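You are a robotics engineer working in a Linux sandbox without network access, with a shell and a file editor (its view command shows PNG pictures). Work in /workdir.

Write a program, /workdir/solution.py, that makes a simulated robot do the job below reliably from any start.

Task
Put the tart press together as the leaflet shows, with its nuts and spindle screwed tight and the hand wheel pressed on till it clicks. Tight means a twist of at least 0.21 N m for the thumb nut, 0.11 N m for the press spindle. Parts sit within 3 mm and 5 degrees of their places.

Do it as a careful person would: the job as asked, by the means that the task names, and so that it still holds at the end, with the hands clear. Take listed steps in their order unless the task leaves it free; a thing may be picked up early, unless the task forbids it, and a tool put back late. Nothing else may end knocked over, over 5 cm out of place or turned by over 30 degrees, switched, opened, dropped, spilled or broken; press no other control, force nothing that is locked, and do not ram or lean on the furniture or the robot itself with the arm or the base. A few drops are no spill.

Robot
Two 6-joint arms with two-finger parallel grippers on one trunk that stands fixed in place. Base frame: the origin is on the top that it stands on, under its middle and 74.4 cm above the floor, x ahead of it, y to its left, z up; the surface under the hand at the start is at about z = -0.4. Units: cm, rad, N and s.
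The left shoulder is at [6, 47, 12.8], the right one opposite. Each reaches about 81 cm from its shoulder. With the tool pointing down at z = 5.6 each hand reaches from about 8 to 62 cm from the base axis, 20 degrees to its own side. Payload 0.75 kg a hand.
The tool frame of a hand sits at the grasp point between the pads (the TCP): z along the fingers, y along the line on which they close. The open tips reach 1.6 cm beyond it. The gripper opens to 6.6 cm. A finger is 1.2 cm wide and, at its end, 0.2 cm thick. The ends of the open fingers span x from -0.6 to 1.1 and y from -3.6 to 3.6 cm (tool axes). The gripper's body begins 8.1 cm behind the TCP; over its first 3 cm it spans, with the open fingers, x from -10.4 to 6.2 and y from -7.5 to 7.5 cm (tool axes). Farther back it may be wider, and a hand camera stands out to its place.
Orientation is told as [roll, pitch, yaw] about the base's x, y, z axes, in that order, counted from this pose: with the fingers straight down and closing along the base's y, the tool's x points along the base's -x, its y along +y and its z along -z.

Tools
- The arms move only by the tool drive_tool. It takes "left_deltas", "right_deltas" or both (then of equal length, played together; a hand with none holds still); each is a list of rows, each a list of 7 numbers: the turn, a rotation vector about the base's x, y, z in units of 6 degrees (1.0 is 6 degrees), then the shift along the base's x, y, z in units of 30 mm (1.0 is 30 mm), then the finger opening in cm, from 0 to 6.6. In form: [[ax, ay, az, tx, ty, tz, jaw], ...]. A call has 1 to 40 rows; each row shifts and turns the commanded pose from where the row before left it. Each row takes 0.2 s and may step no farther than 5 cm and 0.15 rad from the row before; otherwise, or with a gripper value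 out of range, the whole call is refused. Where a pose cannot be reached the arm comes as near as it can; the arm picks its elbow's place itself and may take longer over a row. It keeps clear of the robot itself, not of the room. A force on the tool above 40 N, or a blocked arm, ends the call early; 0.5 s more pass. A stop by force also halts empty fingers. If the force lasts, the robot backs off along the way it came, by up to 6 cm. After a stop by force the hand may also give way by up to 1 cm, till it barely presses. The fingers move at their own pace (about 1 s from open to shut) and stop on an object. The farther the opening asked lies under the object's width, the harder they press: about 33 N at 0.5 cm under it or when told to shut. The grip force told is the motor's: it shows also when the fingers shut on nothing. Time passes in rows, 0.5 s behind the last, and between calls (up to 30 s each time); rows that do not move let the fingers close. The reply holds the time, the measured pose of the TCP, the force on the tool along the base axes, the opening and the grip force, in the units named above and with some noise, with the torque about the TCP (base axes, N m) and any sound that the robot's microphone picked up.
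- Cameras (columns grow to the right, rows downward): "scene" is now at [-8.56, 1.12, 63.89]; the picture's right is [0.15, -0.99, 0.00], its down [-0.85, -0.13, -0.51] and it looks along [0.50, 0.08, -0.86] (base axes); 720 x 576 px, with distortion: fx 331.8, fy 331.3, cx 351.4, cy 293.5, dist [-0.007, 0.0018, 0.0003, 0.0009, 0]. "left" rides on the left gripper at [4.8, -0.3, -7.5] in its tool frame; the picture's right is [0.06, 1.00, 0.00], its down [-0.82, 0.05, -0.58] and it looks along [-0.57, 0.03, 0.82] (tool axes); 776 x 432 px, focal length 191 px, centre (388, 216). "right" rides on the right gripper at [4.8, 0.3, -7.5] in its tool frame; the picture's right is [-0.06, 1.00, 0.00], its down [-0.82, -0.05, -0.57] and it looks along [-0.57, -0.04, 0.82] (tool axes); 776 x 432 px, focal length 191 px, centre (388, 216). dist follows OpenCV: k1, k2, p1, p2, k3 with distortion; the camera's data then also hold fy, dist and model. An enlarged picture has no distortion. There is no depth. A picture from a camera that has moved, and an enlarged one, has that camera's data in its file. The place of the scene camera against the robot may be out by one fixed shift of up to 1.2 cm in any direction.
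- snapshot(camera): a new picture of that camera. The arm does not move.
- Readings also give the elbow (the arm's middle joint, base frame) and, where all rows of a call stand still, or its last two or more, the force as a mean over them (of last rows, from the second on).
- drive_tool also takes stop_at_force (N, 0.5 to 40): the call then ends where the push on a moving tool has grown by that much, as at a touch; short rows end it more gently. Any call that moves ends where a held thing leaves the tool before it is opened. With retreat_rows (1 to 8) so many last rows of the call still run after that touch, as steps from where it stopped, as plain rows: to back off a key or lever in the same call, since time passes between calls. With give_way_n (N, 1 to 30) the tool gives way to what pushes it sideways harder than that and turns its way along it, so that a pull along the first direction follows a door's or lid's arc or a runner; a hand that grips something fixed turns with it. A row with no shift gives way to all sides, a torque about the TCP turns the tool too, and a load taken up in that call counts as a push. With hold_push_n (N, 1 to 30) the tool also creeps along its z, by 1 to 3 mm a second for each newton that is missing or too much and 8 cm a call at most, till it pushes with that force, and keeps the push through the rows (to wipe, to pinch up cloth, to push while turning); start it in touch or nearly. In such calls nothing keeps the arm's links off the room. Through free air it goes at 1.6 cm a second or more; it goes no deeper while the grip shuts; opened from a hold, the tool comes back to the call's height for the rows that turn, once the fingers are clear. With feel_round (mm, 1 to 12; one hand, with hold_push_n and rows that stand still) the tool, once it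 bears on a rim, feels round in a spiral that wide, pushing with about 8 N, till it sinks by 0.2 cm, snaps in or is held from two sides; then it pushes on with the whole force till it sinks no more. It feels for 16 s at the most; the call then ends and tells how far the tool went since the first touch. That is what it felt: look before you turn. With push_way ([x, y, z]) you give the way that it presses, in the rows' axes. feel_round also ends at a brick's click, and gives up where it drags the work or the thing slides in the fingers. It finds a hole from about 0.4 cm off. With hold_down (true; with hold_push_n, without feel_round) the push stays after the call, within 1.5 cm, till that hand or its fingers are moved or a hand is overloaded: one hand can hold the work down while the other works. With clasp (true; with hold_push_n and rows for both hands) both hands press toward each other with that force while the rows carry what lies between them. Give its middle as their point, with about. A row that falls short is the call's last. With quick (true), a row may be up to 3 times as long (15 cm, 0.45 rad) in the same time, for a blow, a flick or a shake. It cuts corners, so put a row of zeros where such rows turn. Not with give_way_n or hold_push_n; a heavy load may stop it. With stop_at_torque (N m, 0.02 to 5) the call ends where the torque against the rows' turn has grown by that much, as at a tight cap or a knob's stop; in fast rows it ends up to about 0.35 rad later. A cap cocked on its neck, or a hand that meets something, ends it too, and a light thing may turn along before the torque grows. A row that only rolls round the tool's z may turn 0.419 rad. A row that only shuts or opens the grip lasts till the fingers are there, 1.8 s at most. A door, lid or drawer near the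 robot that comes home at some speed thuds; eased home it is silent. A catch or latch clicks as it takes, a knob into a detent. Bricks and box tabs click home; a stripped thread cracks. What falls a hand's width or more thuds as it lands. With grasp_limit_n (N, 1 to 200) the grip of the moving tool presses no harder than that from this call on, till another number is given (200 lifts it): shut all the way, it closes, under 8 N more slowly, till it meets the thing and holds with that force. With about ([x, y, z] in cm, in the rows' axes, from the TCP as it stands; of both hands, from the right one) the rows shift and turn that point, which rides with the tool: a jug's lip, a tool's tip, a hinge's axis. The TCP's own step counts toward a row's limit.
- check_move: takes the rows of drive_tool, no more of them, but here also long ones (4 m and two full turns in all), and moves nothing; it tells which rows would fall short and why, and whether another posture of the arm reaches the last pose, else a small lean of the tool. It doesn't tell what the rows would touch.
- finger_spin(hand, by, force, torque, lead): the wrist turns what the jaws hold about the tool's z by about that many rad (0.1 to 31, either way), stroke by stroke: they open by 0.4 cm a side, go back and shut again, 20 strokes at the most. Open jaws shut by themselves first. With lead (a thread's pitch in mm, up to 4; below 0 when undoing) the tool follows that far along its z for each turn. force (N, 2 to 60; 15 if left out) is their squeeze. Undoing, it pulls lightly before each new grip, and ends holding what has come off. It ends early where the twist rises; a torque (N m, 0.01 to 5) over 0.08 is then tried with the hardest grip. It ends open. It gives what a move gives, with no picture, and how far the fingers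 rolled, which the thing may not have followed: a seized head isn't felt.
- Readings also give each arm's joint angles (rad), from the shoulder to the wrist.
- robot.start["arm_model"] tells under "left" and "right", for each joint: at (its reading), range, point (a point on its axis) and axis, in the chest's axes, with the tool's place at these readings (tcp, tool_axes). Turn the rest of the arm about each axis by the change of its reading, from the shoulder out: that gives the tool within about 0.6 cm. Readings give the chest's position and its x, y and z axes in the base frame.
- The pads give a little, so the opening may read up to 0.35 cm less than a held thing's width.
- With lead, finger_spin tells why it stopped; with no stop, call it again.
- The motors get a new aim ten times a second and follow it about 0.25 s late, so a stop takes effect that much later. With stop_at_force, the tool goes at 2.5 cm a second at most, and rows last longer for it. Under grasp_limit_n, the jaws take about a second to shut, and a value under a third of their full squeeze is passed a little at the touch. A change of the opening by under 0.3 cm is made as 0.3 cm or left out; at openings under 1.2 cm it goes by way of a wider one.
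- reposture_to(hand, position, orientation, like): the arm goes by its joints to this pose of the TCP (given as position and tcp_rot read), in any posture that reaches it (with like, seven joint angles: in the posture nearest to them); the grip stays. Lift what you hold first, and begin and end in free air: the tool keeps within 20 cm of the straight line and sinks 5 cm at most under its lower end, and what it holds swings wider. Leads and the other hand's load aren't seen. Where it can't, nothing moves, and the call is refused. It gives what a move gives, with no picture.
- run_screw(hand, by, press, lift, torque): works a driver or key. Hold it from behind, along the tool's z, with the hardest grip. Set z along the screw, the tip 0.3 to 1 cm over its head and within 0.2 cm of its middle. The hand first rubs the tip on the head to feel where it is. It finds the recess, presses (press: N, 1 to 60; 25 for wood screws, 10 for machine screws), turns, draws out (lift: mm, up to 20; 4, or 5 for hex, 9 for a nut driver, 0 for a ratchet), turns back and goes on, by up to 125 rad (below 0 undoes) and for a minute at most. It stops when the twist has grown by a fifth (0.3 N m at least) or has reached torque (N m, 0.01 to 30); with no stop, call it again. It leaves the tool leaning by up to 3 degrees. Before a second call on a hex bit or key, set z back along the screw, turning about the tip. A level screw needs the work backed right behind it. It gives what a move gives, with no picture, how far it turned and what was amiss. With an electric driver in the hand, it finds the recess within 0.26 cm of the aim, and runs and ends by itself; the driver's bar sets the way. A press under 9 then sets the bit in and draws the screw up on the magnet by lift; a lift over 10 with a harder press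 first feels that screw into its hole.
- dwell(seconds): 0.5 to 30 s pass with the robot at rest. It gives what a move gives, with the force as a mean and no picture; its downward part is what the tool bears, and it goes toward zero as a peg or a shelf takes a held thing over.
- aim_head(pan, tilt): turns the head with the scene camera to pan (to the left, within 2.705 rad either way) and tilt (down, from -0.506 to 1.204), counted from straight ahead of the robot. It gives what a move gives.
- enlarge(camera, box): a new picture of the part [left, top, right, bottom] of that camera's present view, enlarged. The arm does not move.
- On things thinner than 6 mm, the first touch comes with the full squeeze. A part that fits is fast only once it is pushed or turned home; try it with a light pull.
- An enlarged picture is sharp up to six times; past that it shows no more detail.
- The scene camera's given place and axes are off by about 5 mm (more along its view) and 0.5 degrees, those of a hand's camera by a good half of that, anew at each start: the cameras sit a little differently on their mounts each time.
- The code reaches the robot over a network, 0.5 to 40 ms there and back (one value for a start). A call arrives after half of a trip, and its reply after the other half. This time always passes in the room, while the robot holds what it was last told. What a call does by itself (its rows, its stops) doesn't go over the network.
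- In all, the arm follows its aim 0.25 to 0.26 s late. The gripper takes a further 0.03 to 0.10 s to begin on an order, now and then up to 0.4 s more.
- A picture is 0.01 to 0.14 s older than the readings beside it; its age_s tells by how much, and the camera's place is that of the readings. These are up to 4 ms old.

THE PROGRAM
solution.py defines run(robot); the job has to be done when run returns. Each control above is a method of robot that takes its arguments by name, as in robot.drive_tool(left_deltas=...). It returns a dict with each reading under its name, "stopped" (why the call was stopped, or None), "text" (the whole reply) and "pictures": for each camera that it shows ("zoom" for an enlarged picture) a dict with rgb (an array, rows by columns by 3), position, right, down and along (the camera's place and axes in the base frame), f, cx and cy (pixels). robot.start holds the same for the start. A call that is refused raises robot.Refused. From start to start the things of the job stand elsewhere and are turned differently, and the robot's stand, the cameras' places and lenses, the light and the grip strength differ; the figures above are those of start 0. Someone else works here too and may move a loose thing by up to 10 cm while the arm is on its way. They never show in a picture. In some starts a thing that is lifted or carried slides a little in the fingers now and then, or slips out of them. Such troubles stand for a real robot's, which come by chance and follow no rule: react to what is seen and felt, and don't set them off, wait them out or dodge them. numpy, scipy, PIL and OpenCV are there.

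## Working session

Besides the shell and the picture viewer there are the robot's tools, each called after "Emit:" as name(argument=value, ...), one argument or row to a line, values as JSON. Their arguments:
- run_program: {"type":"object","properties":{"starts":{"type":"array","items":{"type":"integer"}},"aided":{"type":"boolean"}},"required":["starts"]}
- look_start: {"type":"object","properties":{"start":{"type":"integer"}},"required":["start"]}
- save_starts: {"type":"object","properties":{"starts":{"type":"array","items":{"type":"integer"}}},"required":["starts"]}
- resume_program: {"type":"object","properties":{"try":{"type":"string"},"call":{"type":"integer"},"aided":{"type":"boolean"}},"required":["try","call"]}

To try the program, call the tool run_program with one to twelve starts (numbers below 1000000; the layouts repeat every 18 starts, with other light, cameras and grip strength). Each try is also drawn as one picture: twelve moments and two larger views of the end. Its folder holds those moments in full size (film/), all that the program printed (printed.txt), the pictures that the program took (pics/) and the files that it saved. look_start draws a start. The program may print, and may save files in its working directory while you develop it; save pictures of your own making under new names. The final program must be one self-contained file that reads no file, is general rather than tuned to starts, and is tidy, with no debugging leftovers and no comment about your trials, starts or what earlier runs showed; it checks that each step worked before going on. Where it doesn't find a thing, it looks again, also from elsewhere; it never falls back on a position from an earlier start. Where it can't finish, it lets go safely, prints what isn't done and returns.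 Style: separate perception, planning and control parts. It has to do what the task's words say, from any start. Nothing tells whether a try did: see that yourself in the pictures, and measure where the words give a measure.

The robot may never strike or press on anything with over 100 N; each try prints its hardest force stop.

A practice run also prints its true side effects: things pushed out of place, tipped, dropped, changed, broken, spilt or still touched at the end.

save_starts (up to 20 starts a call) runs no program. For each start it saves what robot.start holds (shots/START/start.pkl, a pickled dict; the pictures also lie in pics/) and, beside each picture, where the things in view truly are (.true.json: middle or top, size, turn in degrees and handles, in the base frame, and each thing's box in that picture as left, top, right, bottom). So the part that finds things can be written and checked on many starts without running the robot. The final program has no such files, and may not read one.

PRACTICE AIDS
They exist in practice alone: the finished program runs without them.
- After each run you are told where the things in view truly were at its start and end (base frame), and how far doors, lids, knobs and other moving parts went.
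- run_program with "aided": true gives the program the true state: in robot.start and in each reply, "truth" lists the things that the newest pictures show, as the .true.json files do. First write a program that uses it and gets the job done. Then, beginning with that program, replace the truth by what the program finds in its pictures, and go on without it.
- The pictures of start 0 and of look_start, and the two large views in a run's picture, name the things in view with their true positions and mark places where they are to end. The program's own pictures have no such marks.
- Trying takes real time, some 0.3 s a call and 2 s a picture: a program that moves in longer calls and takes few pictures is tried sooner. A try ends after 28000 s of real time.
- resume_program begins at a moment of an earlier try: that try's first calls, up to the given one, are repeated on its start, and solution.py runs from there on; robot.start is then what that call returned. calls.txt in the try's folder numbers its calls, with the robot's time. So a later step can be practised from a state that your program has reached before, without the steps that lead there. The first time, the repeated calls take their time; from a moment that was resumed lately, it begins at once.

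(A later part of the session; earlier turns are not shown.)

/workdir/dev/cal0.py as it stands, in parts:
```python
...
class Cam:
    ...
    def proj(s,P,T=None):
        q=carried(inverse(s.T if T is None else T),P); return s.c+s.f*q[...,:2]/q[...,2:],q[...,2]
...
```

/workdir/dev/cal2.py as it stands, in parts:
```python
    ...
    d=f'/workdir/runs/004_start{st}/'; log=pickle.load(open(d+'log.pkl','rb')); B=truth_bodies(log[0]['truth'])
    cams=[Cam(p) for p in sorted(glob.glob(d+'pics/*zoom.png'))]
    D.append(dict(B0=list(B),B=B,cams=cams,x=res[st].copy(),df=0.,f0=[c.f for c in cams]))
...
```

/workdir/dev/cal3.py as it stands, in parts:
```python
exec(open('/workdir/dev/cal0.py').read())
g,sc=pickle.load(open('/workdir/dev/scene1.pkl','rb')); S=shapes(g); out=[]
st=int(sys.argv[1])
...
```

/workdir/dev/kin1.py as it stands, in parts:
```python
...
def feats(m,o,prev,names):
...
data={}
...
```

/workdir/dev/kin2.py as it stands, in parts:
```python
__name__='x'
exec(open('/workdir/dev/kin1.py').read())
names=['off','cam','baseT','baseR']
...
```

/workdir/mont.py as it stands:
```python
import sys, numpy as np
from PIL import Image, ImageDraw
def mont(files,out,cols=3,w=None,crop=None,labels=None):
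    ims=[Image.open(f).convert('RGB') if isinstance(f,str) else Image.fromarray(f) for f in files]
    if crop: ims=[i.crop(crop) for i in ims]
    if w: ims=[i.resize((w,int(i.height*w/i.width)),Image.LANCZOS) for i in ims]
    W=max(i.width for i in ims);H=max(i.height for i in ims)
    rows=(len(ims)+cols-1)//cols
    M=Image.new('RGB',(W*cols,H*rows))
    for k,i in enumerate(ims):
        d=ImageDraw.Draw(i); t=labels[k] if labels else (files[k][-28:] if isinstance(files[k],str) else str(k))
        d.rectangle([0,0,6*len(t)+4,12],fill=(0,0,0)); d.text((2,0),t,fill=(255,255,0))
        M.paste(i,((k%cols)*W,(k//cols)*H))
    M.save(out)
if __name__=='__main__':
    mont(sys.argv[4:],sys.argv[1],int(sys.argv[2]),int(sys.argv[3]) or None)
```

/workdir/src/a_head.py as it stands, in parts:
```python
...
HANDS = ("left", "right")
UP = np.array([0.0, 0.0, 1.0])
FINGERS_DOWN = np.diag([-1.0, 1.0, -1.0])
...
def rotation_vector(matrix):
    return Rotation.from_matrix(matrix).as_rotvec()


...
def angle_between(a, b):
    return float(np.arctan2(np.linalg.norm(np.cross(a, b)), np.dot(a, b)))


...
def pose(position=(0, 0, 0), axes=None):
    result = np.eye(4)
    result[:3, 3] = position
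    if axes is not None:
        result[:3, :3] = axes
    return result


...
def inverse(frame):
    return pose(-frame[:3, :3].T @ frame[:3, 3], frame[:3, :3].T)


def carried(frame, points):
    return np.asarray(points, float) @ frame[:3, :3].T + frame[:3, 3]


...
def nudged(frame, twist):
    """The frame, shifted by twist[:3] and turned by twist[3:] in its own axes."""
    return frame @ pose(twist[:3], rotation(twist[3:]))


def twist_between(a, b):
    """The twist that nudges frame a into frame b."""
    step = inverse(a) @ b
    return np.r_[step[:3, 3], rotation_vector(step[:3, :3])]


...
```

View /workdir/pics/m.png

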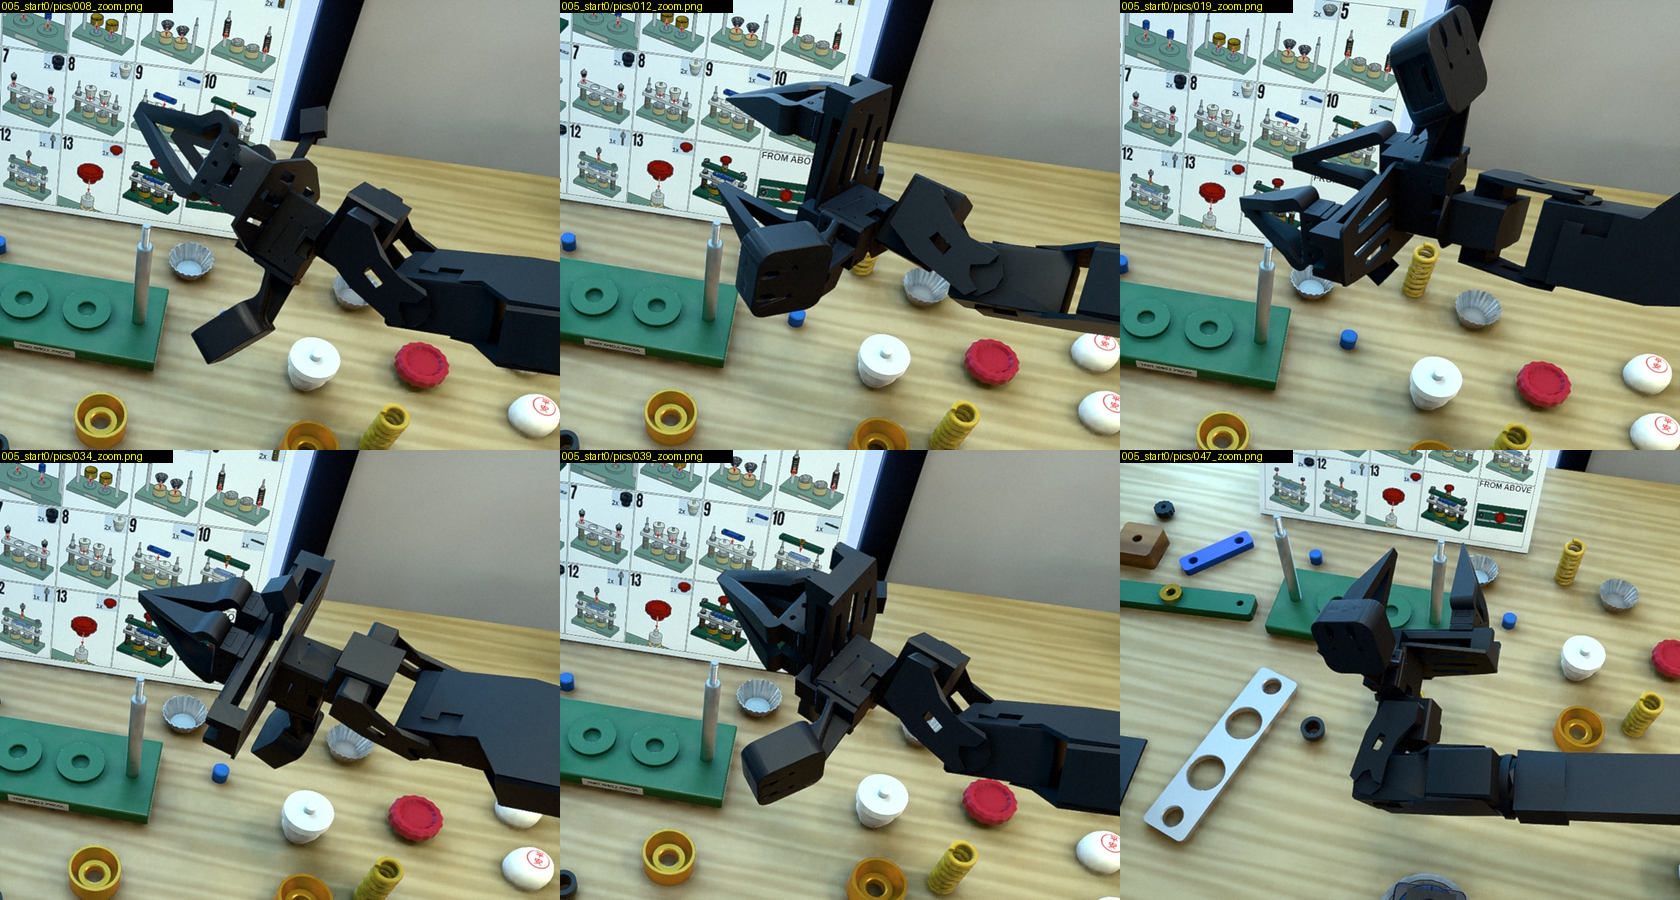

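View /workdir/pics/m2.png

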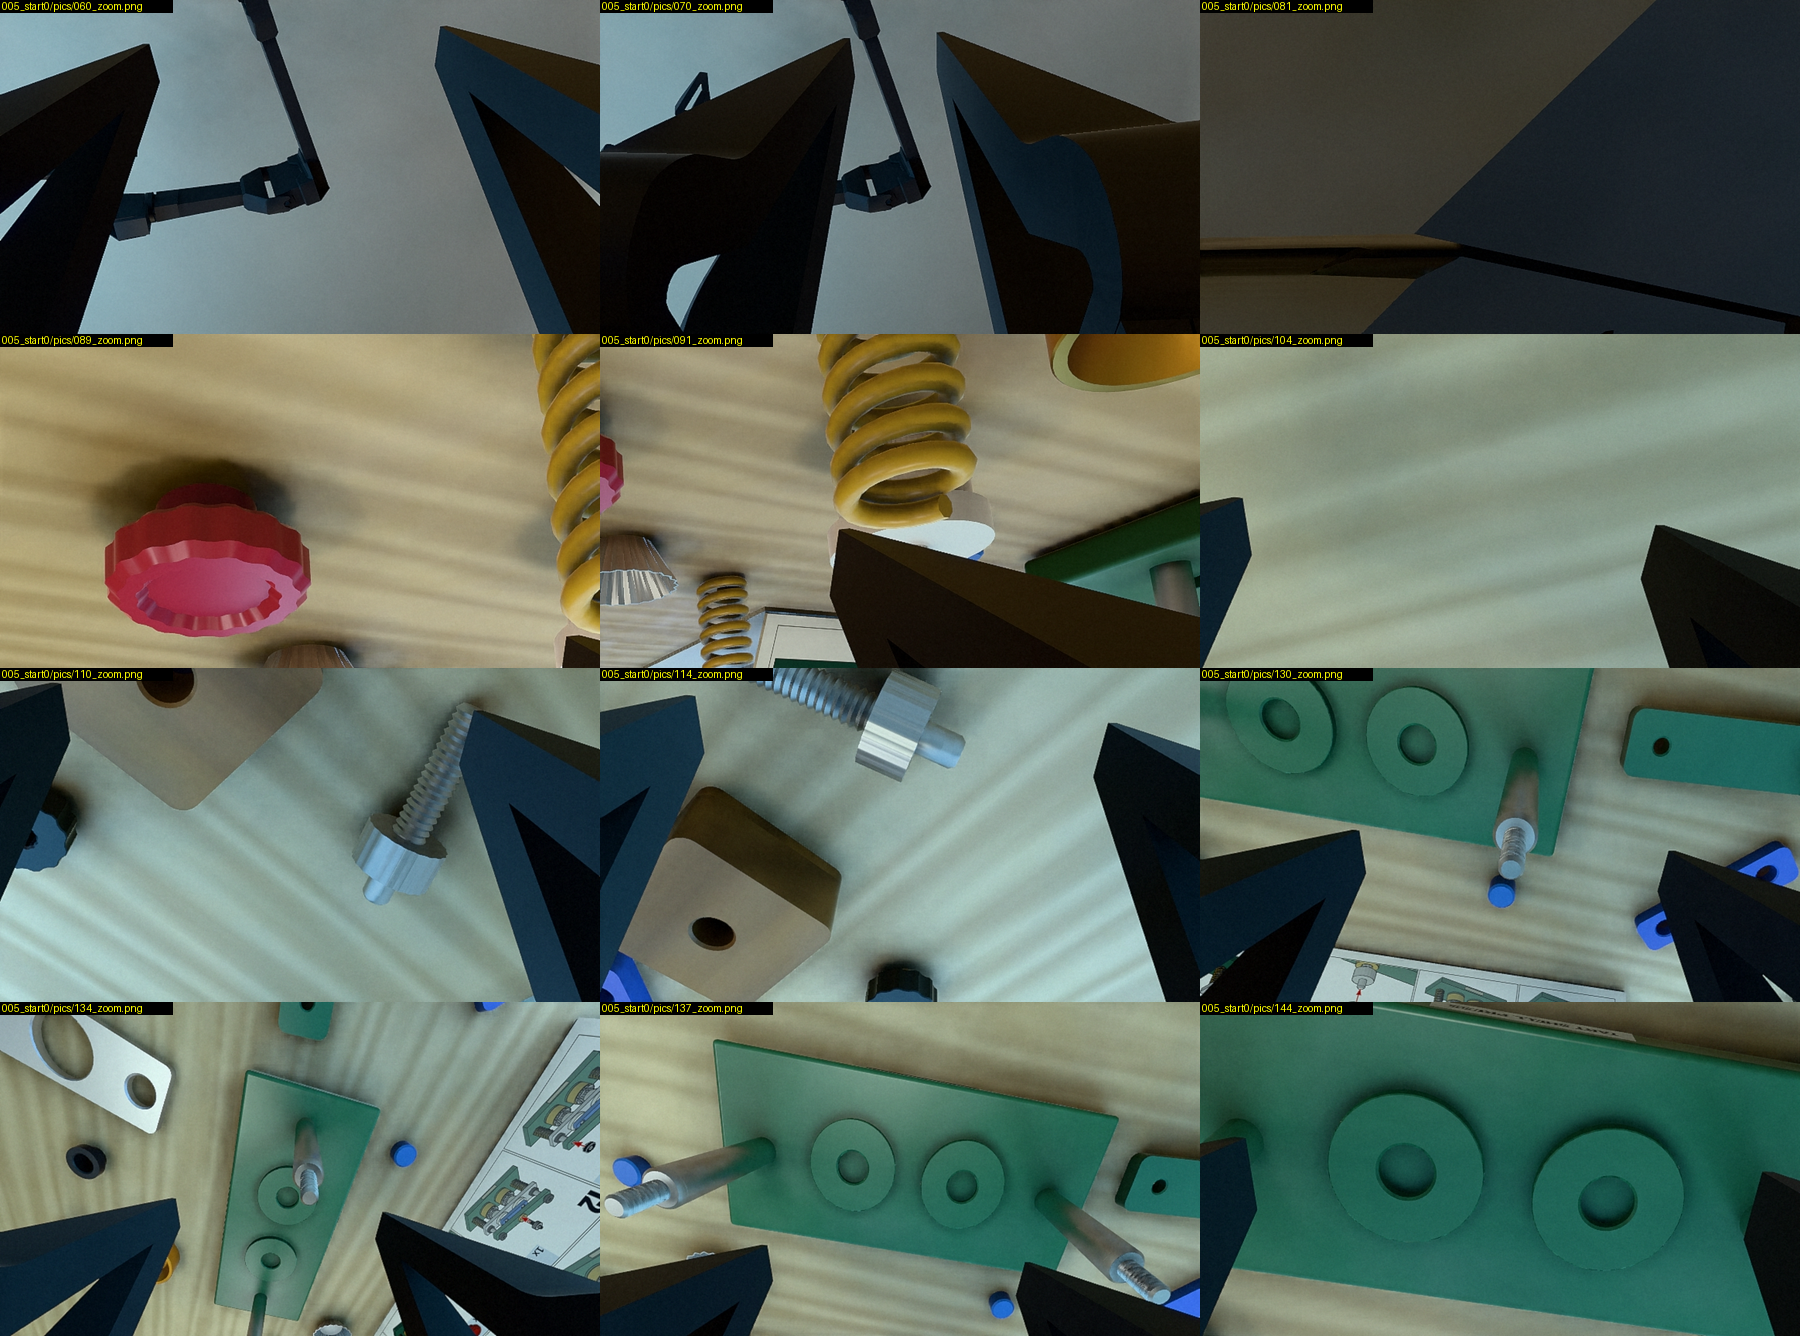

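```bash
cd /workdir && cat >> dev/kin1.py <<'EOF'
def kinfit(key,names=('off','cam','baseT','baseR')):
    m,O=data[key];A=[];y=[];W=[]
    for o in O:
        if o['n']<500 or o['q']<.75: continue
        F=feats(m,o,None,names); A.append(np.array([f[1] for f in F]).T); y.append(twist_between(o['T0'],o['T'])); W.append(np.linalg.inv(o['C']*9+np.diag([.01]*3+[.0003]*3)**2))
    P=np.diag([1/f[2]**2 for f in F]); H=sum(a.T@w@a for a,w in zip(A,W))+P; b=sum(a.T@w@v for a,w,v in zip(A,W,y)); x=np.linalg.solve(H,b)
    mount=inverse(O[0]['Tr'])@O[0]['T0']; h=key[1]
    def pred(s):
        T=pose(s[h+'_position'],Rotation.from_euler('xyz',s[h+'_tcp_rot']).as_matrix()@FINGERS_DOWN); T0=T@mount
        a=np.array([f[1] for f in feats(m,dict(h=h,s=s,T0=T0),None,names)]).T; x0=x.copy(); x0[6:12]=0
        return nudged(T0,a@x0)@inverse(mount),nudged(T0,a@x)
    return pred,x,mount
EOF
cat > dev/carve.py <<'EOF'
__name__='x'
exec(open('/workdir/dev/kin1.py').read())
pred,x,mount=kinfit((0,'right')); print(x,mount)
g,sc=pickle.load(open('/workdir/dev/scene1.pkl','rb'))
d='/workdir/runs/005_start0/'; log=[l for l in pickle.load(open(d+'log.pkl','rb')) if l['name']=='enlarge']; cams=[Cam(p) for p in sorted(glob.glob(d+'pics/*zoom.png'))[:20]]
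st=.15; xs=np.arange(-13,9,st);ys=np.arange(-9,9,st);zs=np.arange(-19,3,st)
def carve(idx):
    V=np.stack(np.meshgrid(xs,ys,zs,indexing='ij'),-1).reshape(-1,3).astype(np.float32)
    for i in idx:
        c=cams[i]; c.T=nudged(c.T0,sc[0][0]); T=pred(log[i]['state'])[0]; im=cv2.GaussianBlur(c.rgb,(0,0),.7).astype(int)
        m=(im.max(2)<125)&(im[...,0]<90)&~((im[...,1]-im[...,0]>30)&(im[...,1]>im[...,2]+5)); m=cv2.dilate(m.astype(np.uint8),np.ones((3,3),np.uint8))>0
        u=np.round(c.proj(carried(T,V))[0]).astype(int); H,W=m.shape; ins=(u[:,0]>=0)&(u[:,0]<W)&(u[:,1]>=0)&(u[:,1]<H); u[~ins]=0
        V=V[m[u[:,1],u[:,0]]|~ins]
    return V
V=carve(list(range(11))+[16,17,18,19]); Vc=carve(range(11,16))
def view(V,a,b,c,ra,rb,k=22):
    im=np.full((int((rb[1]-rb[0])*k),int((ra[1]-ra[0])*k),3),255,np.uint8); V=V[np.argsort(V[:,c])]
    col=cv2.applyColorMap(((V[:,c]-V[:,c].min())/(np.ptp(V[:,c])+1e-6)*255).astype(np.uint8)[:,None],cv2.COLORMAP_JET)[:,0]
    for da in range(-2,2):
        for db in range(-2,2): im[(((V[:,b]-rb[0])*k).astype(int)+db).clip(0,im.shape[0]-1),(((V[:,a]-ra[0])*k).astype(int)+da).clip(0,im.shape[1]-1)]=col
    for t in range(-20,20,2):
        cv2.line(im,(int((t-ra[0])*k),0),(int((t-ra[0])*k),999),(150,150,150));cv2.putText(im,str(t),(int((t-ra[0])*k),im.shape[0]-3),0,.4,(0,0,0))
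        cv2.line(im,(0,int((t-rb[0])*k)),(999,int((t-rb[0])*k)),(150,150,150));cv2.putText(im,str(t),(0,int((t-rb[0])*k)),0,.4,(0,0,0))
    return im
from mont import mont
mont([view(V,0,2,1,(-13,9),(-19,3)),view(V,1,2,0,(-11,11),(-19,3)),view(Vc,1,2,0,(-11,11),(-19,3)),view(V[V[:,2]>-13],0,1,2,(-13,9),(-11,11)),view(V[(V[:,2]>-7.4)],0,1,2,(-13,9),(-11,11)),view(V[(V[:,2]>-15)&(V[:,2]<-10.5)],0,1,2,(-13,9),(-11,11))],'/workdir/pics/m.png',3,labels=['x-z','y-z','y-z shut','x-y z>-13','x-y z>-7.4','x-y -15..-10.5'])
EOF
python3 dev/carve.py
```

```text
[-0.11  0.39 -0.11  0.44 -0.04  1.79  0.21 -0.07 -0.27 -0.11  0.06  0.13 -0.06 -0.13 -0.02 -0.1  -0.31] [[-0.06 -0.82 -0.57  4.74]
 [ 1.   -0.05 -0.04  0.29]
 [ 0.   -0.58  0.82 -7.65]
 [ 0.    0.    0.    1.  ]]
```

View /workdir/pics/m.png

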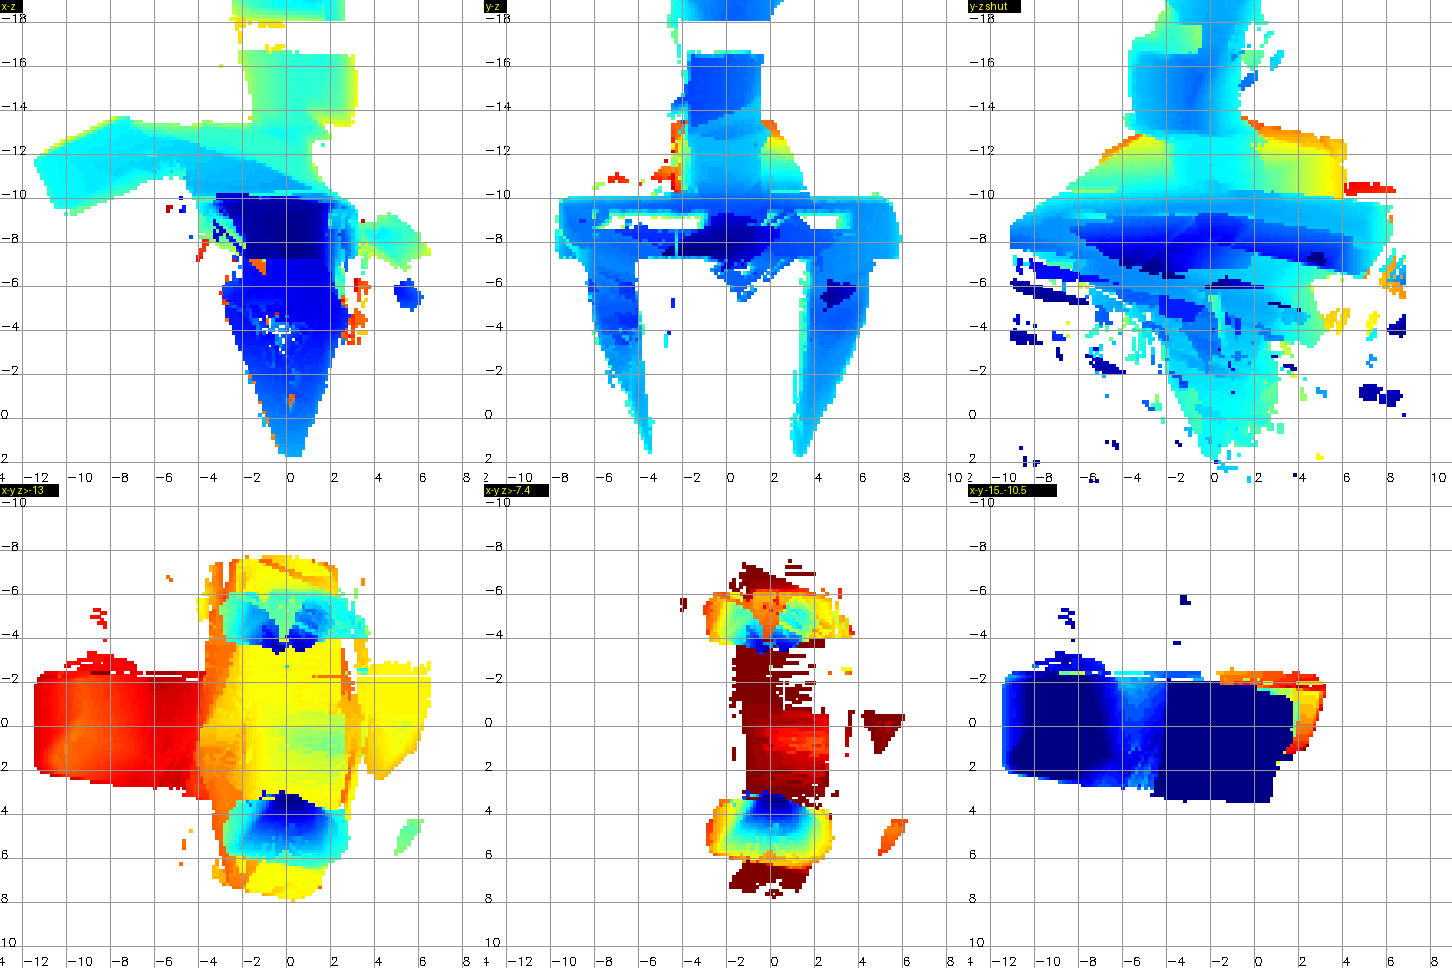

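```bash
cd /workdir
cat > src/d_arm.py <<'EOF'
def about_y(angle):
    c, s = np.cos(angle), np.sin(angle)
    return np.array([[c, 0, s], [0, 1, 0], [-s, 0, c]])


def about_z(angle):
    c, s = np.cos(angle), np.sin(angle)
    return np.array([[c, -s, 0], [s, c, 0], [0, 0, 1]])


class Arm:
    """The kinematics of one arm.  Both arms count their six angles the same way."""

    def __init__(self, start, hand):
        model = start["arm_model"][hand]
        points = np.array(model["point"]) + start["chest position"]
        self.shoulder = points[1]
        upper, fore = points[3] - points[1], points[5] - points[3]
        self.upper, self.fore = np.linalg.norm(upper), np.linalg.norm(fore)
        self.tool = np.linalg.norm(np.array(model["tcp"]) - model["point"][5])
        self.kink = model["at"][3] - angle_between(upper, fore)
        self.limits = np.array(model["range"])[[0, 1, 3, 4, 5, 6]]

    def links(self, angles):
        """The tool's pose, and a point on each joint's axis with that axis."""
        waist = about_z(angles[0])
        forearm = waist @ about_y(angles[1] + angles[2]) @ about_z(angles[3])
        tool = forearm @ about_y(angles[4]) @ about_z(angles[5])
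        elbow = self.shoulder + self.upper * waist @ about_y(angles[1] + self.kink)[:, 2]
        wrist = elbow + self.fore * forearm[:, 2]
        points = np.array([self.shoulder, self.shoulder, elbow, wrist, wrist, wrist])
        axes = np.array([UP, waist[:, 1], waist[:, 1], forearm[:, 2], forearm[:, 1], tool[:, 2]])
        return pose(wrist + self.tool * tool[:, 2], tool), points, axes

    def forward(self, angles):
        return self.links(angles)[0]

    def jacobian(self, angles):
        tool, points, axes = self.links(angles)
        return np.vstack([np.cross(axes, tool[:3, 3] - points).T, axes.T])

    def solve(self, tool):
        """The angles for a pose of the tool, elbow up and wrist bent; None beyond reach."""
        wrist = tool[:3, 3] - self.tool * tool[:3, 2] - self.shoulder
        cosine = (wrist @ wrist - self.upper ** 2 - self.fore ** 2) / (2 * self.upper * self.fore)
        if abs(cosine) >= 1:
            return None
        bend, waist = np.arccos(cosine), np.arctan2(wrist[1], wrist[0])
        lean = (np.arctan2(np.hypot(wrist[0], wrist[1]), wrist[2])
                - np.arctan2(self.fore * np.sin(bend), self.upper + self.fore * cosine))
        rest = (about_z(waist) @ about_y(lean + bend)).T @ tool[:3, :3]
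        return np.array([waist, lean - self.kink, bend + self.kink, np.arctan2(rest[1, 2], rest[0, 2]),
                         np.arccos(np.clip(rest[2, 2], -1, 1)), np.arctan2(rest[2, 1], -rest[2, 0])])


def read_tool(reply, hand):
    """The tool's pose as the motors tell it."""
    return pose(reply[hand + "_position"], Rotation.from_euler("xyz", reply[hand + "_tcp_rot"]).as_matrix() @ FINGERS_DOWN)


EOF
cat > dev/e4.py <<'EOF'
import pickle
def run(robot):
    out=[]; rng=np.random.default_rng(0); last=robot.start
    for h,sg in (('left',1),('right',-1)):
        arm=Arm(robot.start,h); aim=arm.solve(read_tool(robot.start,h))
        def go(q,n=None,hold=0,**k):
            nonlocal aim,last
            n=n or int(np.abs(q-aim).sum()/.09)+1; Ts=[arm.forward(a) for a in np.linspace(aim,q,n+1)]
            rows=[[*map(float,rotation_vector(b[:3,:3]@a[:3,:3].T)/np.radians(6)),*map(float,(b-a)[:3,3]/3),3.] for a,b in zip(Ts,Ts[1:])]+[[0,0,0,0,0,0,3.]]*hold
            last=robot.drive_tool(**{h+'_deltas':rows},**k); 
            out.append(dict(h=h,aim=q.copy(),prev=aim.copy(),n=n,r={a:b for a,b in last.items() if a not in('pictures','truth')})); aim=q.copy()
            if last['stopped']: print(last['stopped'])
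        for p in ([30,sg*25,28],[40,sg*15,23],[22,sg*32,14]):
            go(arm.solve(pose(p,about_z(-sg*.8)@FINGERS_DOWN)))
            go(aim); go(aim,hold=10)
            for s in (1,-1):
                for i in range(10): go(aim+s*np.array([.002,.002,.003,.006,.006,.006]))
            for i in range(8): go(aim+rng.normal(0,.03,6))
        go(arm.solve(pose([22,sg*45,28],FINGERS_DOWN)))
    pickle.dump((robot.start['arm_model'],robot.start['chest position'],out),open('log.pkl','wb'))
EOF
cat src/a_head.py src/d_arm.py dev/e4.py > solution.py
```

```text
(no output)
```

Emit:
run_program(
  starts=[0,3],
)

```text
start 0: the program ran to its end; ended at 196 s after 188 calls; force stops 0; side effects: none; picture: runs/006_start0/film.png
truly, at the start (base frame, cm): tart press base middle [39.3, 13.4, 7.9], turned -93.0 degrees; centring peg middle [48.9, 22.4, 0.4], turned 146.0 degrees; cup die middle [25.4, -15.6, 0.9], turned 173.0 degrees; fluted tart tin middle [47.6, -21.2, 0.6], turned -179.0 degrees; pillar spring middle [50.8, -14.0, 3.1], turned 16.0 degrees; guide bush middle [20.6, 16.3, 0.7], turned 64.0 degrees; shell punch middle [34.9, -15.5, 2.3], turned -53.0 degrees; centring peg middle [41.4, -6.4, 0.4], turned -138.0 degrees; cup die middle [25.7, 6.0, 0.9], turned 112.0 degrees; fluted tart tin middle [49.2, -1.5, 0.6], turned 118.0 degrees; pillar spring middle [27.5, -22.5, 3.1], turned 85.0 degrees; guide bush middle [17.6, 7.3, 0.7], turned 20.0 degrees; shell punch middle [9.9, -28.0, 2.3], turned 97.0 degrees; punch plate middle [16.9, 26.2, 0.2], turned 160.0 degrees; pressure bar middle [47.8, 37.3, 0.2], turned 132.0 degrees; press bridge middle [38.1, 40.4, 0.8], turned -89.0 degrees
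truly, at the end (base frame, cm): tart press base middle [39.3, 13.4, 7.9], turned -93.0 degrees; centring peg middle [48.9, 22.4, 0.4], turned 146.0 degrees; cup die middle [25.4, -15.6, 0.9], turned 173.0 degrees; fluted tart tin middle [47.6, -21.2, 0.6], turned -179.0 degrees; pillar spring middle [50.8, -14.0, 3.1], turned 16.0 degrees; guide bush middle [20.6, 16.3, 0.7], turned 64.0 degrees; shell punch middle [34.9, -15.5, 2.3], turned -53.0 degrees; centring peg middle [41.4, -6.4, 0.4], turned -138.0 degrees; cup die middle [25.7, 6.0, 0.9], turned 112.0 degrees; fluted tart tin middle [49.2, -1.5, 0.6], turned 118.0 degrees; pillar spring middle [27.5, -22.5, 3.1], turned 85.0 degrees; guide bush middle [17.6, 7.3, 0.7], turned 20.0 degrees; shell punch middle [9.9, -28.0, 2.3], turned 97.0 degrees; punch plate middle [16.9, 26.2, 0.2], turned 160.0 degrees; pressure bar middle [47.8, 37.3, 0.2], turned 132.0 degrees; press bridge middle [38.1, 40.4, 0.8], turned -89.0 degrees

start 3: the program ran to its end; ended at 200 s after 188 calls; force stops 0; side effects: none; picture: runs/006_start3/film.png
truly, at the start (base frame, cm): tart press base middle [31.3, 5.9, 8.3], turned 77.0 degrees; centring peg middle [49.0, 14.1, 0.8], turned -60.0 degrees; cup die middle [35.9, -22.2, 1.3], turned -64.0 degrees; fluted tart tin middle [9.8, -5.0, 1.0], turned -82.0 degrees; pillar spring middle [42.7, -12.7, 3.5], turned -103.0 degrees; guide bush middle [49.0, -2.0, 1.1], turned 138.0 degrees; shell punch middle [26.6, -19.4, 2.7], turned 26.0 degrees; centring peg middle [17.8, 12.3, 0.8], turned -4.0 degrees; cup die middle [48.0, -32.4, 1.3], turned 86.0 degrees; fluted tart tin middle [12.4, -24.0, 1.0], turned -125.0 degrees; pillar spring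 middle [24.0, -11.1, 3.5], turned 6.0 degrees; guide bush middle [13.8, 12.6, 1.1], turned 89.0 degrees; shell punch middle [55.7, -20.8, 2.7], turned 144.0 degrees; punch plate middle [24.9, 37.1, 0.6], turned 73.0 degrees; pressure bar middle [56.7, 40.8, 0.6], turned -13.0 degrees; press bridge middle [5.7, 19.4, 1.2], turned -93.0 degrees
truly, at the end (base frame, cm): tart press base middle [30.7, 6.4, 8.3], turned 81.0 degrees; centring peg middle [49.0, 14.1, 0.8], turned -60.0 degrees; cup die middle [35.9, -22.2, 1.3], turned -64.0 degrees; fluted tart tin middle [9.8, -5.0, 1.0], turned -82.0 degrees; pillar spring middle [42.7, -12.7, 3.5], turned -103.0 degrees; guide bush middle [49.0, -2.0, 1.1], turned 138.0 degrees; shell punch middle [26.6, -19.4, 2.7], turned 26.0 degrees; centring peg middle [17.8, 12.3, 0.8], turned -4.0 degrees; cup die middle [48.0, -32.4, 1.3], turned 86.0 degrees; fluted tart tin middle [12.4, -24.0, 1.0], turned -125.0 degrees; pillar spring middle [24.0, -11.1, 3.5], turned 6.0 degrees; guide bush middle [13.8, 12.6, 1.1], turned 89.0 degrees; shell punch middle [55.7, -20.8, 2.7], turned 144.0 degrees; punch plate middle [24.9, 37.1, 0.6], turned 73.0 degrees; pressure bar middle [56.7, 40.8, 0.6], turned -13.0 degrees; press bridge middle [5.7, 19.4, 1.2], turned -93.0 degrees
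```

```bash
cd /workdir && cat > dev/fr.py <<'EOF'
import pickle
for f in ('src/a_head.py','src/d_arm.py'): exec(open('/workdir/'+f).read())
np.set_printoptions(suppress=True,linewidth=200,precision=1)
for st in (0,3):
    am,ch,out=pickle.load(open(f'/workdir/runs/006_start{st}/log.pkl','rb'))
    for h in HANDS:
        arm=Arm({'arm_model':am,'chest position':ch},h); O=[o for o in out if o['h']==h]; E=[];Tq=[];D=[]
        print(st,h,arm.shoulder,[round(float(v),3) for v in(arm.upper,arm.fore,arm.tool,arm.kink)])
        for i,o in enumerate(O):
            r=o['r']; q=arm.solve(read_tool(r,h)); qr=np.array(r[h+'_joint angles'])[[0,1,3,4,5,6]]*([-1,1,1,-1,1,-1] if h=='left' else 1)
            J=arm.jacobian(q); tau=J.T@np.r_[np.array(r[h+'_ft_force'])/100,r[h+'_wrist_torque']]; E.append(o['aim']-q); Tq.append(tau); D.append(q-qr)
            if st==0 and h=='left' and 31<=i<62 and (i<35 or i%2==0 or i>53): print('step',(o['aim']-o['prev'])*1000,'lag',(o['aim']-q)*1000,'tau',(tau*100).round(0),r['time_s'])
        E=np.array(E);Tq=np.array(Tq)
        for j in range(6):
            p=np.polyfit(E[:,j],Tq[:,j],1); print(f' j{j} lag {np.percentile(E[:,j],8)*1000:.1f}..{np.percentile(E[:,j],92)*1000:.1f} kp {p[0]:.0f} o {p[1]:.2f} sd {np.std(Tq[:,j]-np.polyval(p,E[:,j])):.2f}',end=';')
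        print('\n q-qr',np.mean(D,0)*1000,np.std(D,0)*1000)
EOF
python3 dev/fr.py
```

```text
0 left [ 6.  47.  12.8] [30.592, 30.001, 19.981, 0.196]
step [ -16.2  431.  -459.9   -8.2   74.8 -147.7] lag [ -7.1  12.2 -18.5  16.2   5.5  -7.6] tau [ 44. 121. 437.  17. 315.   3.] 33.0
step [0. 0. 0. 0. 0. 0.] lag [ -7.   10.5 -16.6  16.2   5.3  -5.5] tau [-10. 142. 457.  -6. 322.   4.] 33.7
step [0. 0. 0. 0. 0. 0.] lag [ -7.   10.5 -16.6  16.2   5.3  -5.5] tau [ 26. 151. 472.   7. 328.   2.] 36.5
step [2. 2. 3. 6. 6. 6.] lag [ -5.1   9.6 -11.1  16.8   4.9  -0.3] tau [-15. 129. 380. -11. 260.   0.] 37.2
step [2. 2. 3. 6. 6. 6.] lag [-3.5  2.7  0.9 17.7 -5.7 -1.5] tau [-39.  14. 160. -26. 130.  -3.] 38.6
step [2. 2. 3. 6. 6. 6.] lag [-3.8  5.8  4.3 19.7 -1.6  6.3] tau [ -45. -107.  -47.  -32.    3.    2.] 40.1
step [2. 2. 3. 6. 6. 6.] lag [-3.7  5.5  2.7 16.6 -6.4  4.3] tau [-11. -49. 105. -17. 108.  -3.] 41.5
step [2. 2. 3. 6. 6. 6.] lag [-5.8  6.7  0.6 18.3 -4.4  0.8] tau [ -8. -18. 174. -18. 148.  -5.] 43.1
step [-2. -2. -3. -6. -6. -6.] lag [-6.5  2.6 -3.4 11.8 -4.6 -6.2] tau [  3. -32.  55.  12.  89.  -3.] 44.5
step [-2. -2. -3. -6. -6. -6.] lag [-10.3  -1.4  -7.4  14.4  -3.1  -7.6] tau [  7. -29. -23.  14.  14.   1.] 46.0
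step [-2. -2. -3. -6. -6. -6.] lag [ -8.5  -6.6  -4.3  12.5 -12.   -6.8] tau [ 49. 164. 347.  22. 233.  -5.] 47.4
step [-2. -2. -3. -6. -6. -6.] lag [ -8.2 -10.2  -8.2  12.4  -2.4  -4.1] tau [ 16.  26. -34.  19. -26.   1.] 48.9
step [-2. -2. -3. -6. -6. -6.] lag [ -7.6 -14.6  -9.3  11.1  -2.4  -1.7] tau [  46.   -0. -103.   31.  -76.    0.] 50.3
step [ 54.   39.5  10.7 -36.2  -0.1  19.7] lag [-2.9  7.3 -0.2 10.4 -2.1  4.3] tau [  14. -111.  -36.   14.   32.   -2.] 52.0
step [-38.7  11.9  12.9  20.9 -35.5 -19.9] lag [-9.2 13.1 -9.6 18.  -1.  -4.6] tau [  44. -196. -174.    8.  -31.    4.] 52.9
step [-13.1 -35.1  52.2 -14.9   9.9  -7.8] lag [ -6.2 -22.   -5.8  12.2   6.1  -2.9] tau [  27.  -24. -370.   15. -332.    1.] 53.8
step [ 47.5  39.6  19.  -66.1   1.6  20.5] lag [-1.2 14.  -5.8  7.1  3.8  4.4] tau [   7. -166. -144.    5.  -43.    1.] 54.9
step [ 30.1 -18.5  54.7 -39.6 -19.8  28.1] lag [-1.5 -4.1  4.7  6.5 -7.8  0.9] tau [   4. -158. -229.   -6.  -85.   -5.] 56.1
step [  1.5  60.1   5.7 -19.  -11.3 -32.7] lag [-3.5 10.2 -3.9 10.8 -2.7 -4.8] tau [-16. -69.  70.  10.  86.   1.] 57.1
step [-38.3  18.9  17.4  38.8 -22.6  50.7] lag [-8.5 13.8 -6.5 16.6  0.4  4. ] tau [   2. -198. -142.  -19.   11.    1.] 58.2
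step [ -8.6  47.2 -13.  -22.1   7.5  30.9] lag [ -8.4  13.9 -20.2  11.9   5.6   1.7] tau [-42.  42. 314.  15. 238.  -4.] 59.1
 j0 lag -15.1..-3.8 kp -9 o -0.11 sd 0.24; j1 lag -18.1..14.0 kp -27 o 0.17 sd 0.98; j2 lag -10.2..11.8 kp -204 o 0.24 sd 1.80; j3 lag 10.5..20.9 kp -31 o 0.46 sd 0.16; j4 lag -19.2..0.7 kp 32 o 0.28 sd 1.51; j5 lag -19.1..1.3 kp -1 o -0.02 sd 0.03;
 q-qr [-0.2 -0.1  0.4 -0.1 -0.8 -1. ] [0.8 0.8 1.  0.8 1.  0.9]
0 right [  6.  -47.   12.8] [30.584, 30.003, 19.971, 0.196]
 j0 lag 6.6..22.2 kp -20 o 0.31 sd 0.31; j1 lag -26.1..18.7 kp -22 o 0.46 sd 1.08; j2 lag -1.4..26.7 kp -205 o 2.58 sd 1.97; j3 lag -23.0..-13.5 kp -34 o -0.64 sd 0.17; j4 lag -30.4..-11.6 kp 24 o 0.48 sd 1.70; j5 lag -1.4..25.4 kp -1 o 0.01 sd 0.04;
 q-qr [-0.3 -0.9  1.1  0.1 -1.2  0.6] [0.7 0.8 1.  0.8 1.  1. ]
3 left [ 6.  47.  12.8] [30.587, 30.003, 19.973, 0.196]
 j0 lag -24.2..-7.5 kp -11 o -0.14 sd 0.28; j1 lag -16.7..20.9 kp -26 o 0.15 sd 1.26; j2 lag 3.6..29.8 kp -220 o 3.78 sd 2.25; j3 lag 16.0..24.4 kp -30 o 0.63 sd 0.19; j4 lag -33.3..-13.4 kp -21 o -0.43 sd 1.63; j5 lag -27.1..2.4 kp -1 o -0.01 sd 0.04;
 q-qr [ 0.4 -0.7  0.7  0.1 -0.9 -0.4] [0.9 0.8 1.  0.8 1.1 1. ]
3 right [  6.  -47.   12.8] [30.592, 29.991, 19.972, 0.196]
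 j0 lag 4.7..17.7 kp -40 o 0.48 sd 0.30; j1 lag -24.5..16.5 kp -25 o 0.49 sd 1.21; j2 lag -7.5..20.4 kp -244 o 1.54 sd 1.65; j3 lag -22.1..-11.0 kp -38 o -0.61 sd 0.19; j4 lag -22.0..-0.3 kp 31 o 0.42 sd 1.75; j5 lag 2.6..23.8 kp 0 o -0.00 sd 0.03;
 q-qr [ 0.   0.4 -0.4 -0.  -1.   0.8] [0.9 1.  1.1 0.8 1.  1.1]
```

```bash
cd /workdir && cat > dev/fr2.py <<'EOF'
import pickle
for f in ('src/a_head.py','src/d_arm.py'): exec(open('/workdir/'+f).read())
im=np.full((900,1500,3),255,np.uint8)
for row,(st,h) in enumerate(((0,'left'),(3,'right'))):
    am,ch,out=pickle.load(open(f'/workdir/runs/006_start{st}/log.pkl','rb'))
    arm=Arm({'arm_model':am,'chest position':ch},h); O=[o for o in out if o['h']==h]
    Q=np.array([arm.solve(read_tool(o['r'],h)) for o in O]); A=np.array([o['aim'] for o in O])
    for j in range(6):
        for k in range(3):
            s=slice(31*k,31*k+23); x0=(row*3+k)*250+10; y0=j*150+105; sc=2500 if j<3 else 1100
            for Y,c in ((A,(0,0,255)),(Q,(255,0,0))):
                p=np.stack([x0+10*np.arange(23),y0-(Y[s,j]-A[31*k,j])*sc],1).astype(np.int32); cv2.polylines(im,[p],False,c,1,cv2.LINE_AA)
                for u in p: cv2.circle(im,tuple(map(int,u)),2,c,-1)
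cv2.imwrite('/workdir/pics/m.png',im[...,::-1])
EOF
python3 dev/fr2.py
```

```text
(no output)
```

View /workdir/pics/m.png

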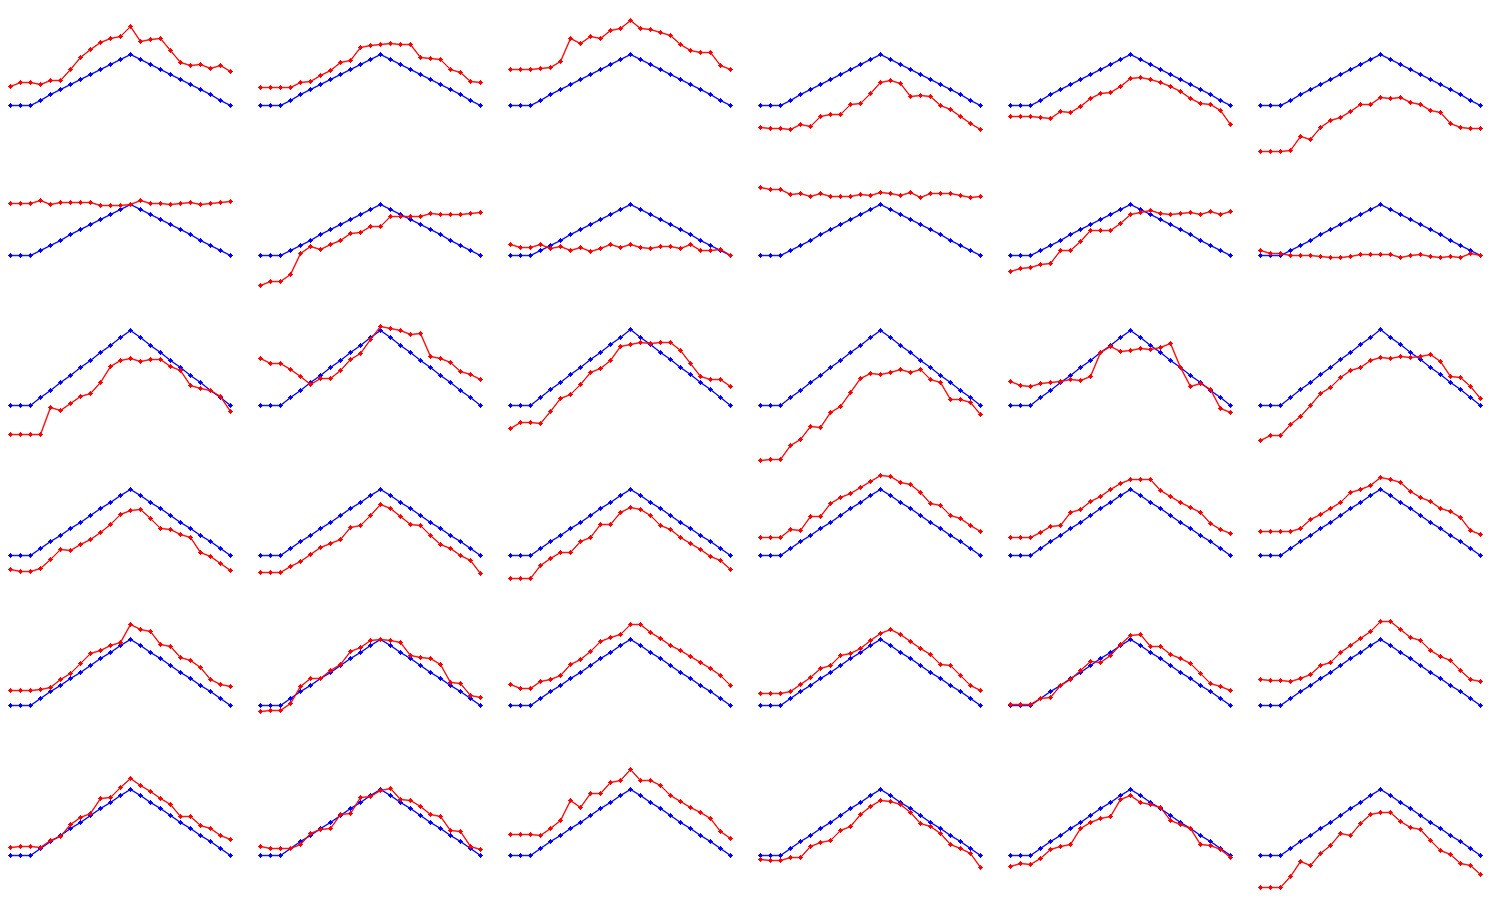

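```bash
cd /workdir && python3 - <<'EOF'
s=open('dev/e4.py').read()
a=s.index("        for p in ("); b=s.index("        go(arm.solve(pose([22,sg*45")
s=s[:a]+'''        for p in ([[40,30,18]] if sg>0 else [[30,-18,14]]):
            go(arm.solve(pose([p[0],p[1],27],about_z(-sg*.8)@FINGERS_DOWN)))
            go(arm.solve(pose(p,about_z(-sg*.8)@FINGERS_DOWN)))
            for j,d in enumerate((.001,.004,.002,.0015,.0015,.002)):
                for s in (1,-1):
                    for i in range(14): go(aim+s*d*np.eye(6)[j])
            for i in range(50): go(aim+(-1)**i*rng.uniform(0,1,6)*np.array([.012,.06,.035,.02,.02,.02]),n=[1,1,3,3,8,8][i%6])
'''+s[b:]
open('dev/e5.py','w').write(s)
EOF
cat src/a_head.py src/d_arm.py dev/e5.py > solution.py; python3 - <<'EOF'
import pickle,numpy as np
log=pickle.load(open('/workdir/runs/005_start0/log.pkl','rb'))
for k in('left_position','left_tcp_rot','left_joint angles','left_ft_force','left_wrist_torque','left_grip_width'): print(k,np.std([l['state'][k] for l in log[5:60] if l['name']=='drive_tool'],0).round(4))
for l in log[-6:]:
    print(l['name'],[k for k in l if k not in('n','name','real','args','state','cams')][:5],[(c['position'],c['along'],c['f'],c['cx'],c['cy']) for c in l['cams'].values()],l['args'])
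EOF
```

```text
left_position [0.0042 0.     0.0044]
left_tcp_rot [0.     0.0005 0.0003]
left_joint angles [0.     0.0005 0.     0.     0.     0.     0.    ]
left_ft_force [0.5728 0.5723 0.5391]
left_wrist_torque [0.026  0.0219 0.02  ]
left_grip_width 0.0
drive_tool ['stopped', 'text', 'time_s', 'left_position', 'left_tcp_rot'] [] {}
snapshot ['stopped', 'text', 'taken', 'truth'] [(array([38.77, 17.97, 28.52]), array([ 0.0639, -0.56  , -0.826 ]), 191.2, 388.0, 216.0)] {'camera': 'left'}
enlarge ['stopped', 'text', '2.00 times; it has an f, cx and cy of its own', 'truth'] [(array([38.78, 17.96, 28.52]), array([ 0.0636, -0.5602, -0.8259]), 382.5, 382.0, 390.0)] {'camera': 'left', 'box': [197, 21, 585, 237]}
drive_tool ['stopped', 'text', 'time_s', 'left_position', 'left_tcp_rot'] [] {}
snapshot ['stopped', 'text', 'taken', 'truth'] [(array([28.91, 12.78, 27.46]), array([ 0.5527,  0.0524, -0.8318]), 191.2, 388.0, 216.0)] {'camera': 'left'}
enlarge ['stopped', 'text', '5.01 times; it has an f, cx and cy of its own', 'truth'] [(array([28.91, 12.77, 27.46]), array([ 0.5527,  0.0532, -0.8317]), 957.5, 410.5, 411.3)] {'camera': 'left', 'box': [306, 134, 461, 220]}
```

Emit:
run_program(
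  starts=[1],
)

```text
start 1: the program ran to its end; ended at 398 s after 442 calls; force stops 0; side effects: none; picture: runs/007_start1/film.png
truly, at the start (base frame, cm): tart press base middle [36.1, 3.9, 8.1], turned -90.0 degrees; centring peg middle [12.5, 20.2, 0.6], turned 163.0 degrees; cup die middle [24.3, 2.7, 1.0], turned 35.0 degrees; fluted tart tin middle [43.1, -24.2, 0.8], turned -92.0 degrees; pillar spring middle [35.4, -40.9, 3.2], turned 13.0 degrees; guide bush middle [25.8, -5.5, 0.8], turned -164.0 degrees; shell punch middle [40.6, -16.3, 2.5], turned 92.0 degrees; centring peg middle [34.1, -11.9, 0.6], turned -98.0 degrees; cup die middle [8.5, -14.7, 1.0], turned -36.0 degrees; fluted tart tin middle [22.5, -30.0, 0.8], turned -3.0 degrees; pillar spring middle [15.7, -34.6, 3.2], turned -153.0 degrees; guide bush middle [10.9, -2.8, 0.8], turned -75.0 degrees; shell punch middle [55.0, -29.4, 2.5], turned -62.0 degrees; punch plate middle [21.8, 38.2, 0.3], turned -87.0 degrees; pressure bar middle [41.2, 23.6, 0.3], turned 165.0 degrees; press bridge middle [30.3, 37.4, 0.9], turned -82.0 degrees
truly, at the end (base frame, cm): tart press base middle [36.1, 3.9, 8.1], turned -90.0 degrees; centring peg middle [12.5, 20.2, 0.6], turned 163.0 degrees; cup die middle [24.3, 2.7, 1.0], turned 35.0 degrees; fluted tart tin middle [43.1, -24.2, 0.8], turned -92.0 degrees; pillar spring middle [35.4, -40.9, 3.2], turned 13.0 degrees; guide bush middle [25.8, -5.5, 0.8], turned -164.0 degrees; shell punch middle [40.6, -16.3, 2.5], turned 92.0 degrees; centring peg middle [34.1, -11.9, 0.6], turned -98.0 degrees; cup die middle [8.5, -14.7, 1.0], turned -36.0 degrees; fluted tart tin middle [22.5, -30.0, 0.8], turned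 -3.0 degrees; pillar spring middle [15.7, -34.6, 3.2], turned -153.0 degrees; guide bush middle [10.9, -2.8, 0.8], turned -75.0 degrees; shell punch middle [55.0, -29.4, 2.5], turned -62.0 degrees; punch plate middle [21.8, 38.2, 0.3], turned -87.0 degrees; pressure bar middle [41.2, 23.6, 0.3], turned 165.0 degrees; press bridge middle [30.3, 37.4, 0.9], turned -82.0 degrees
```

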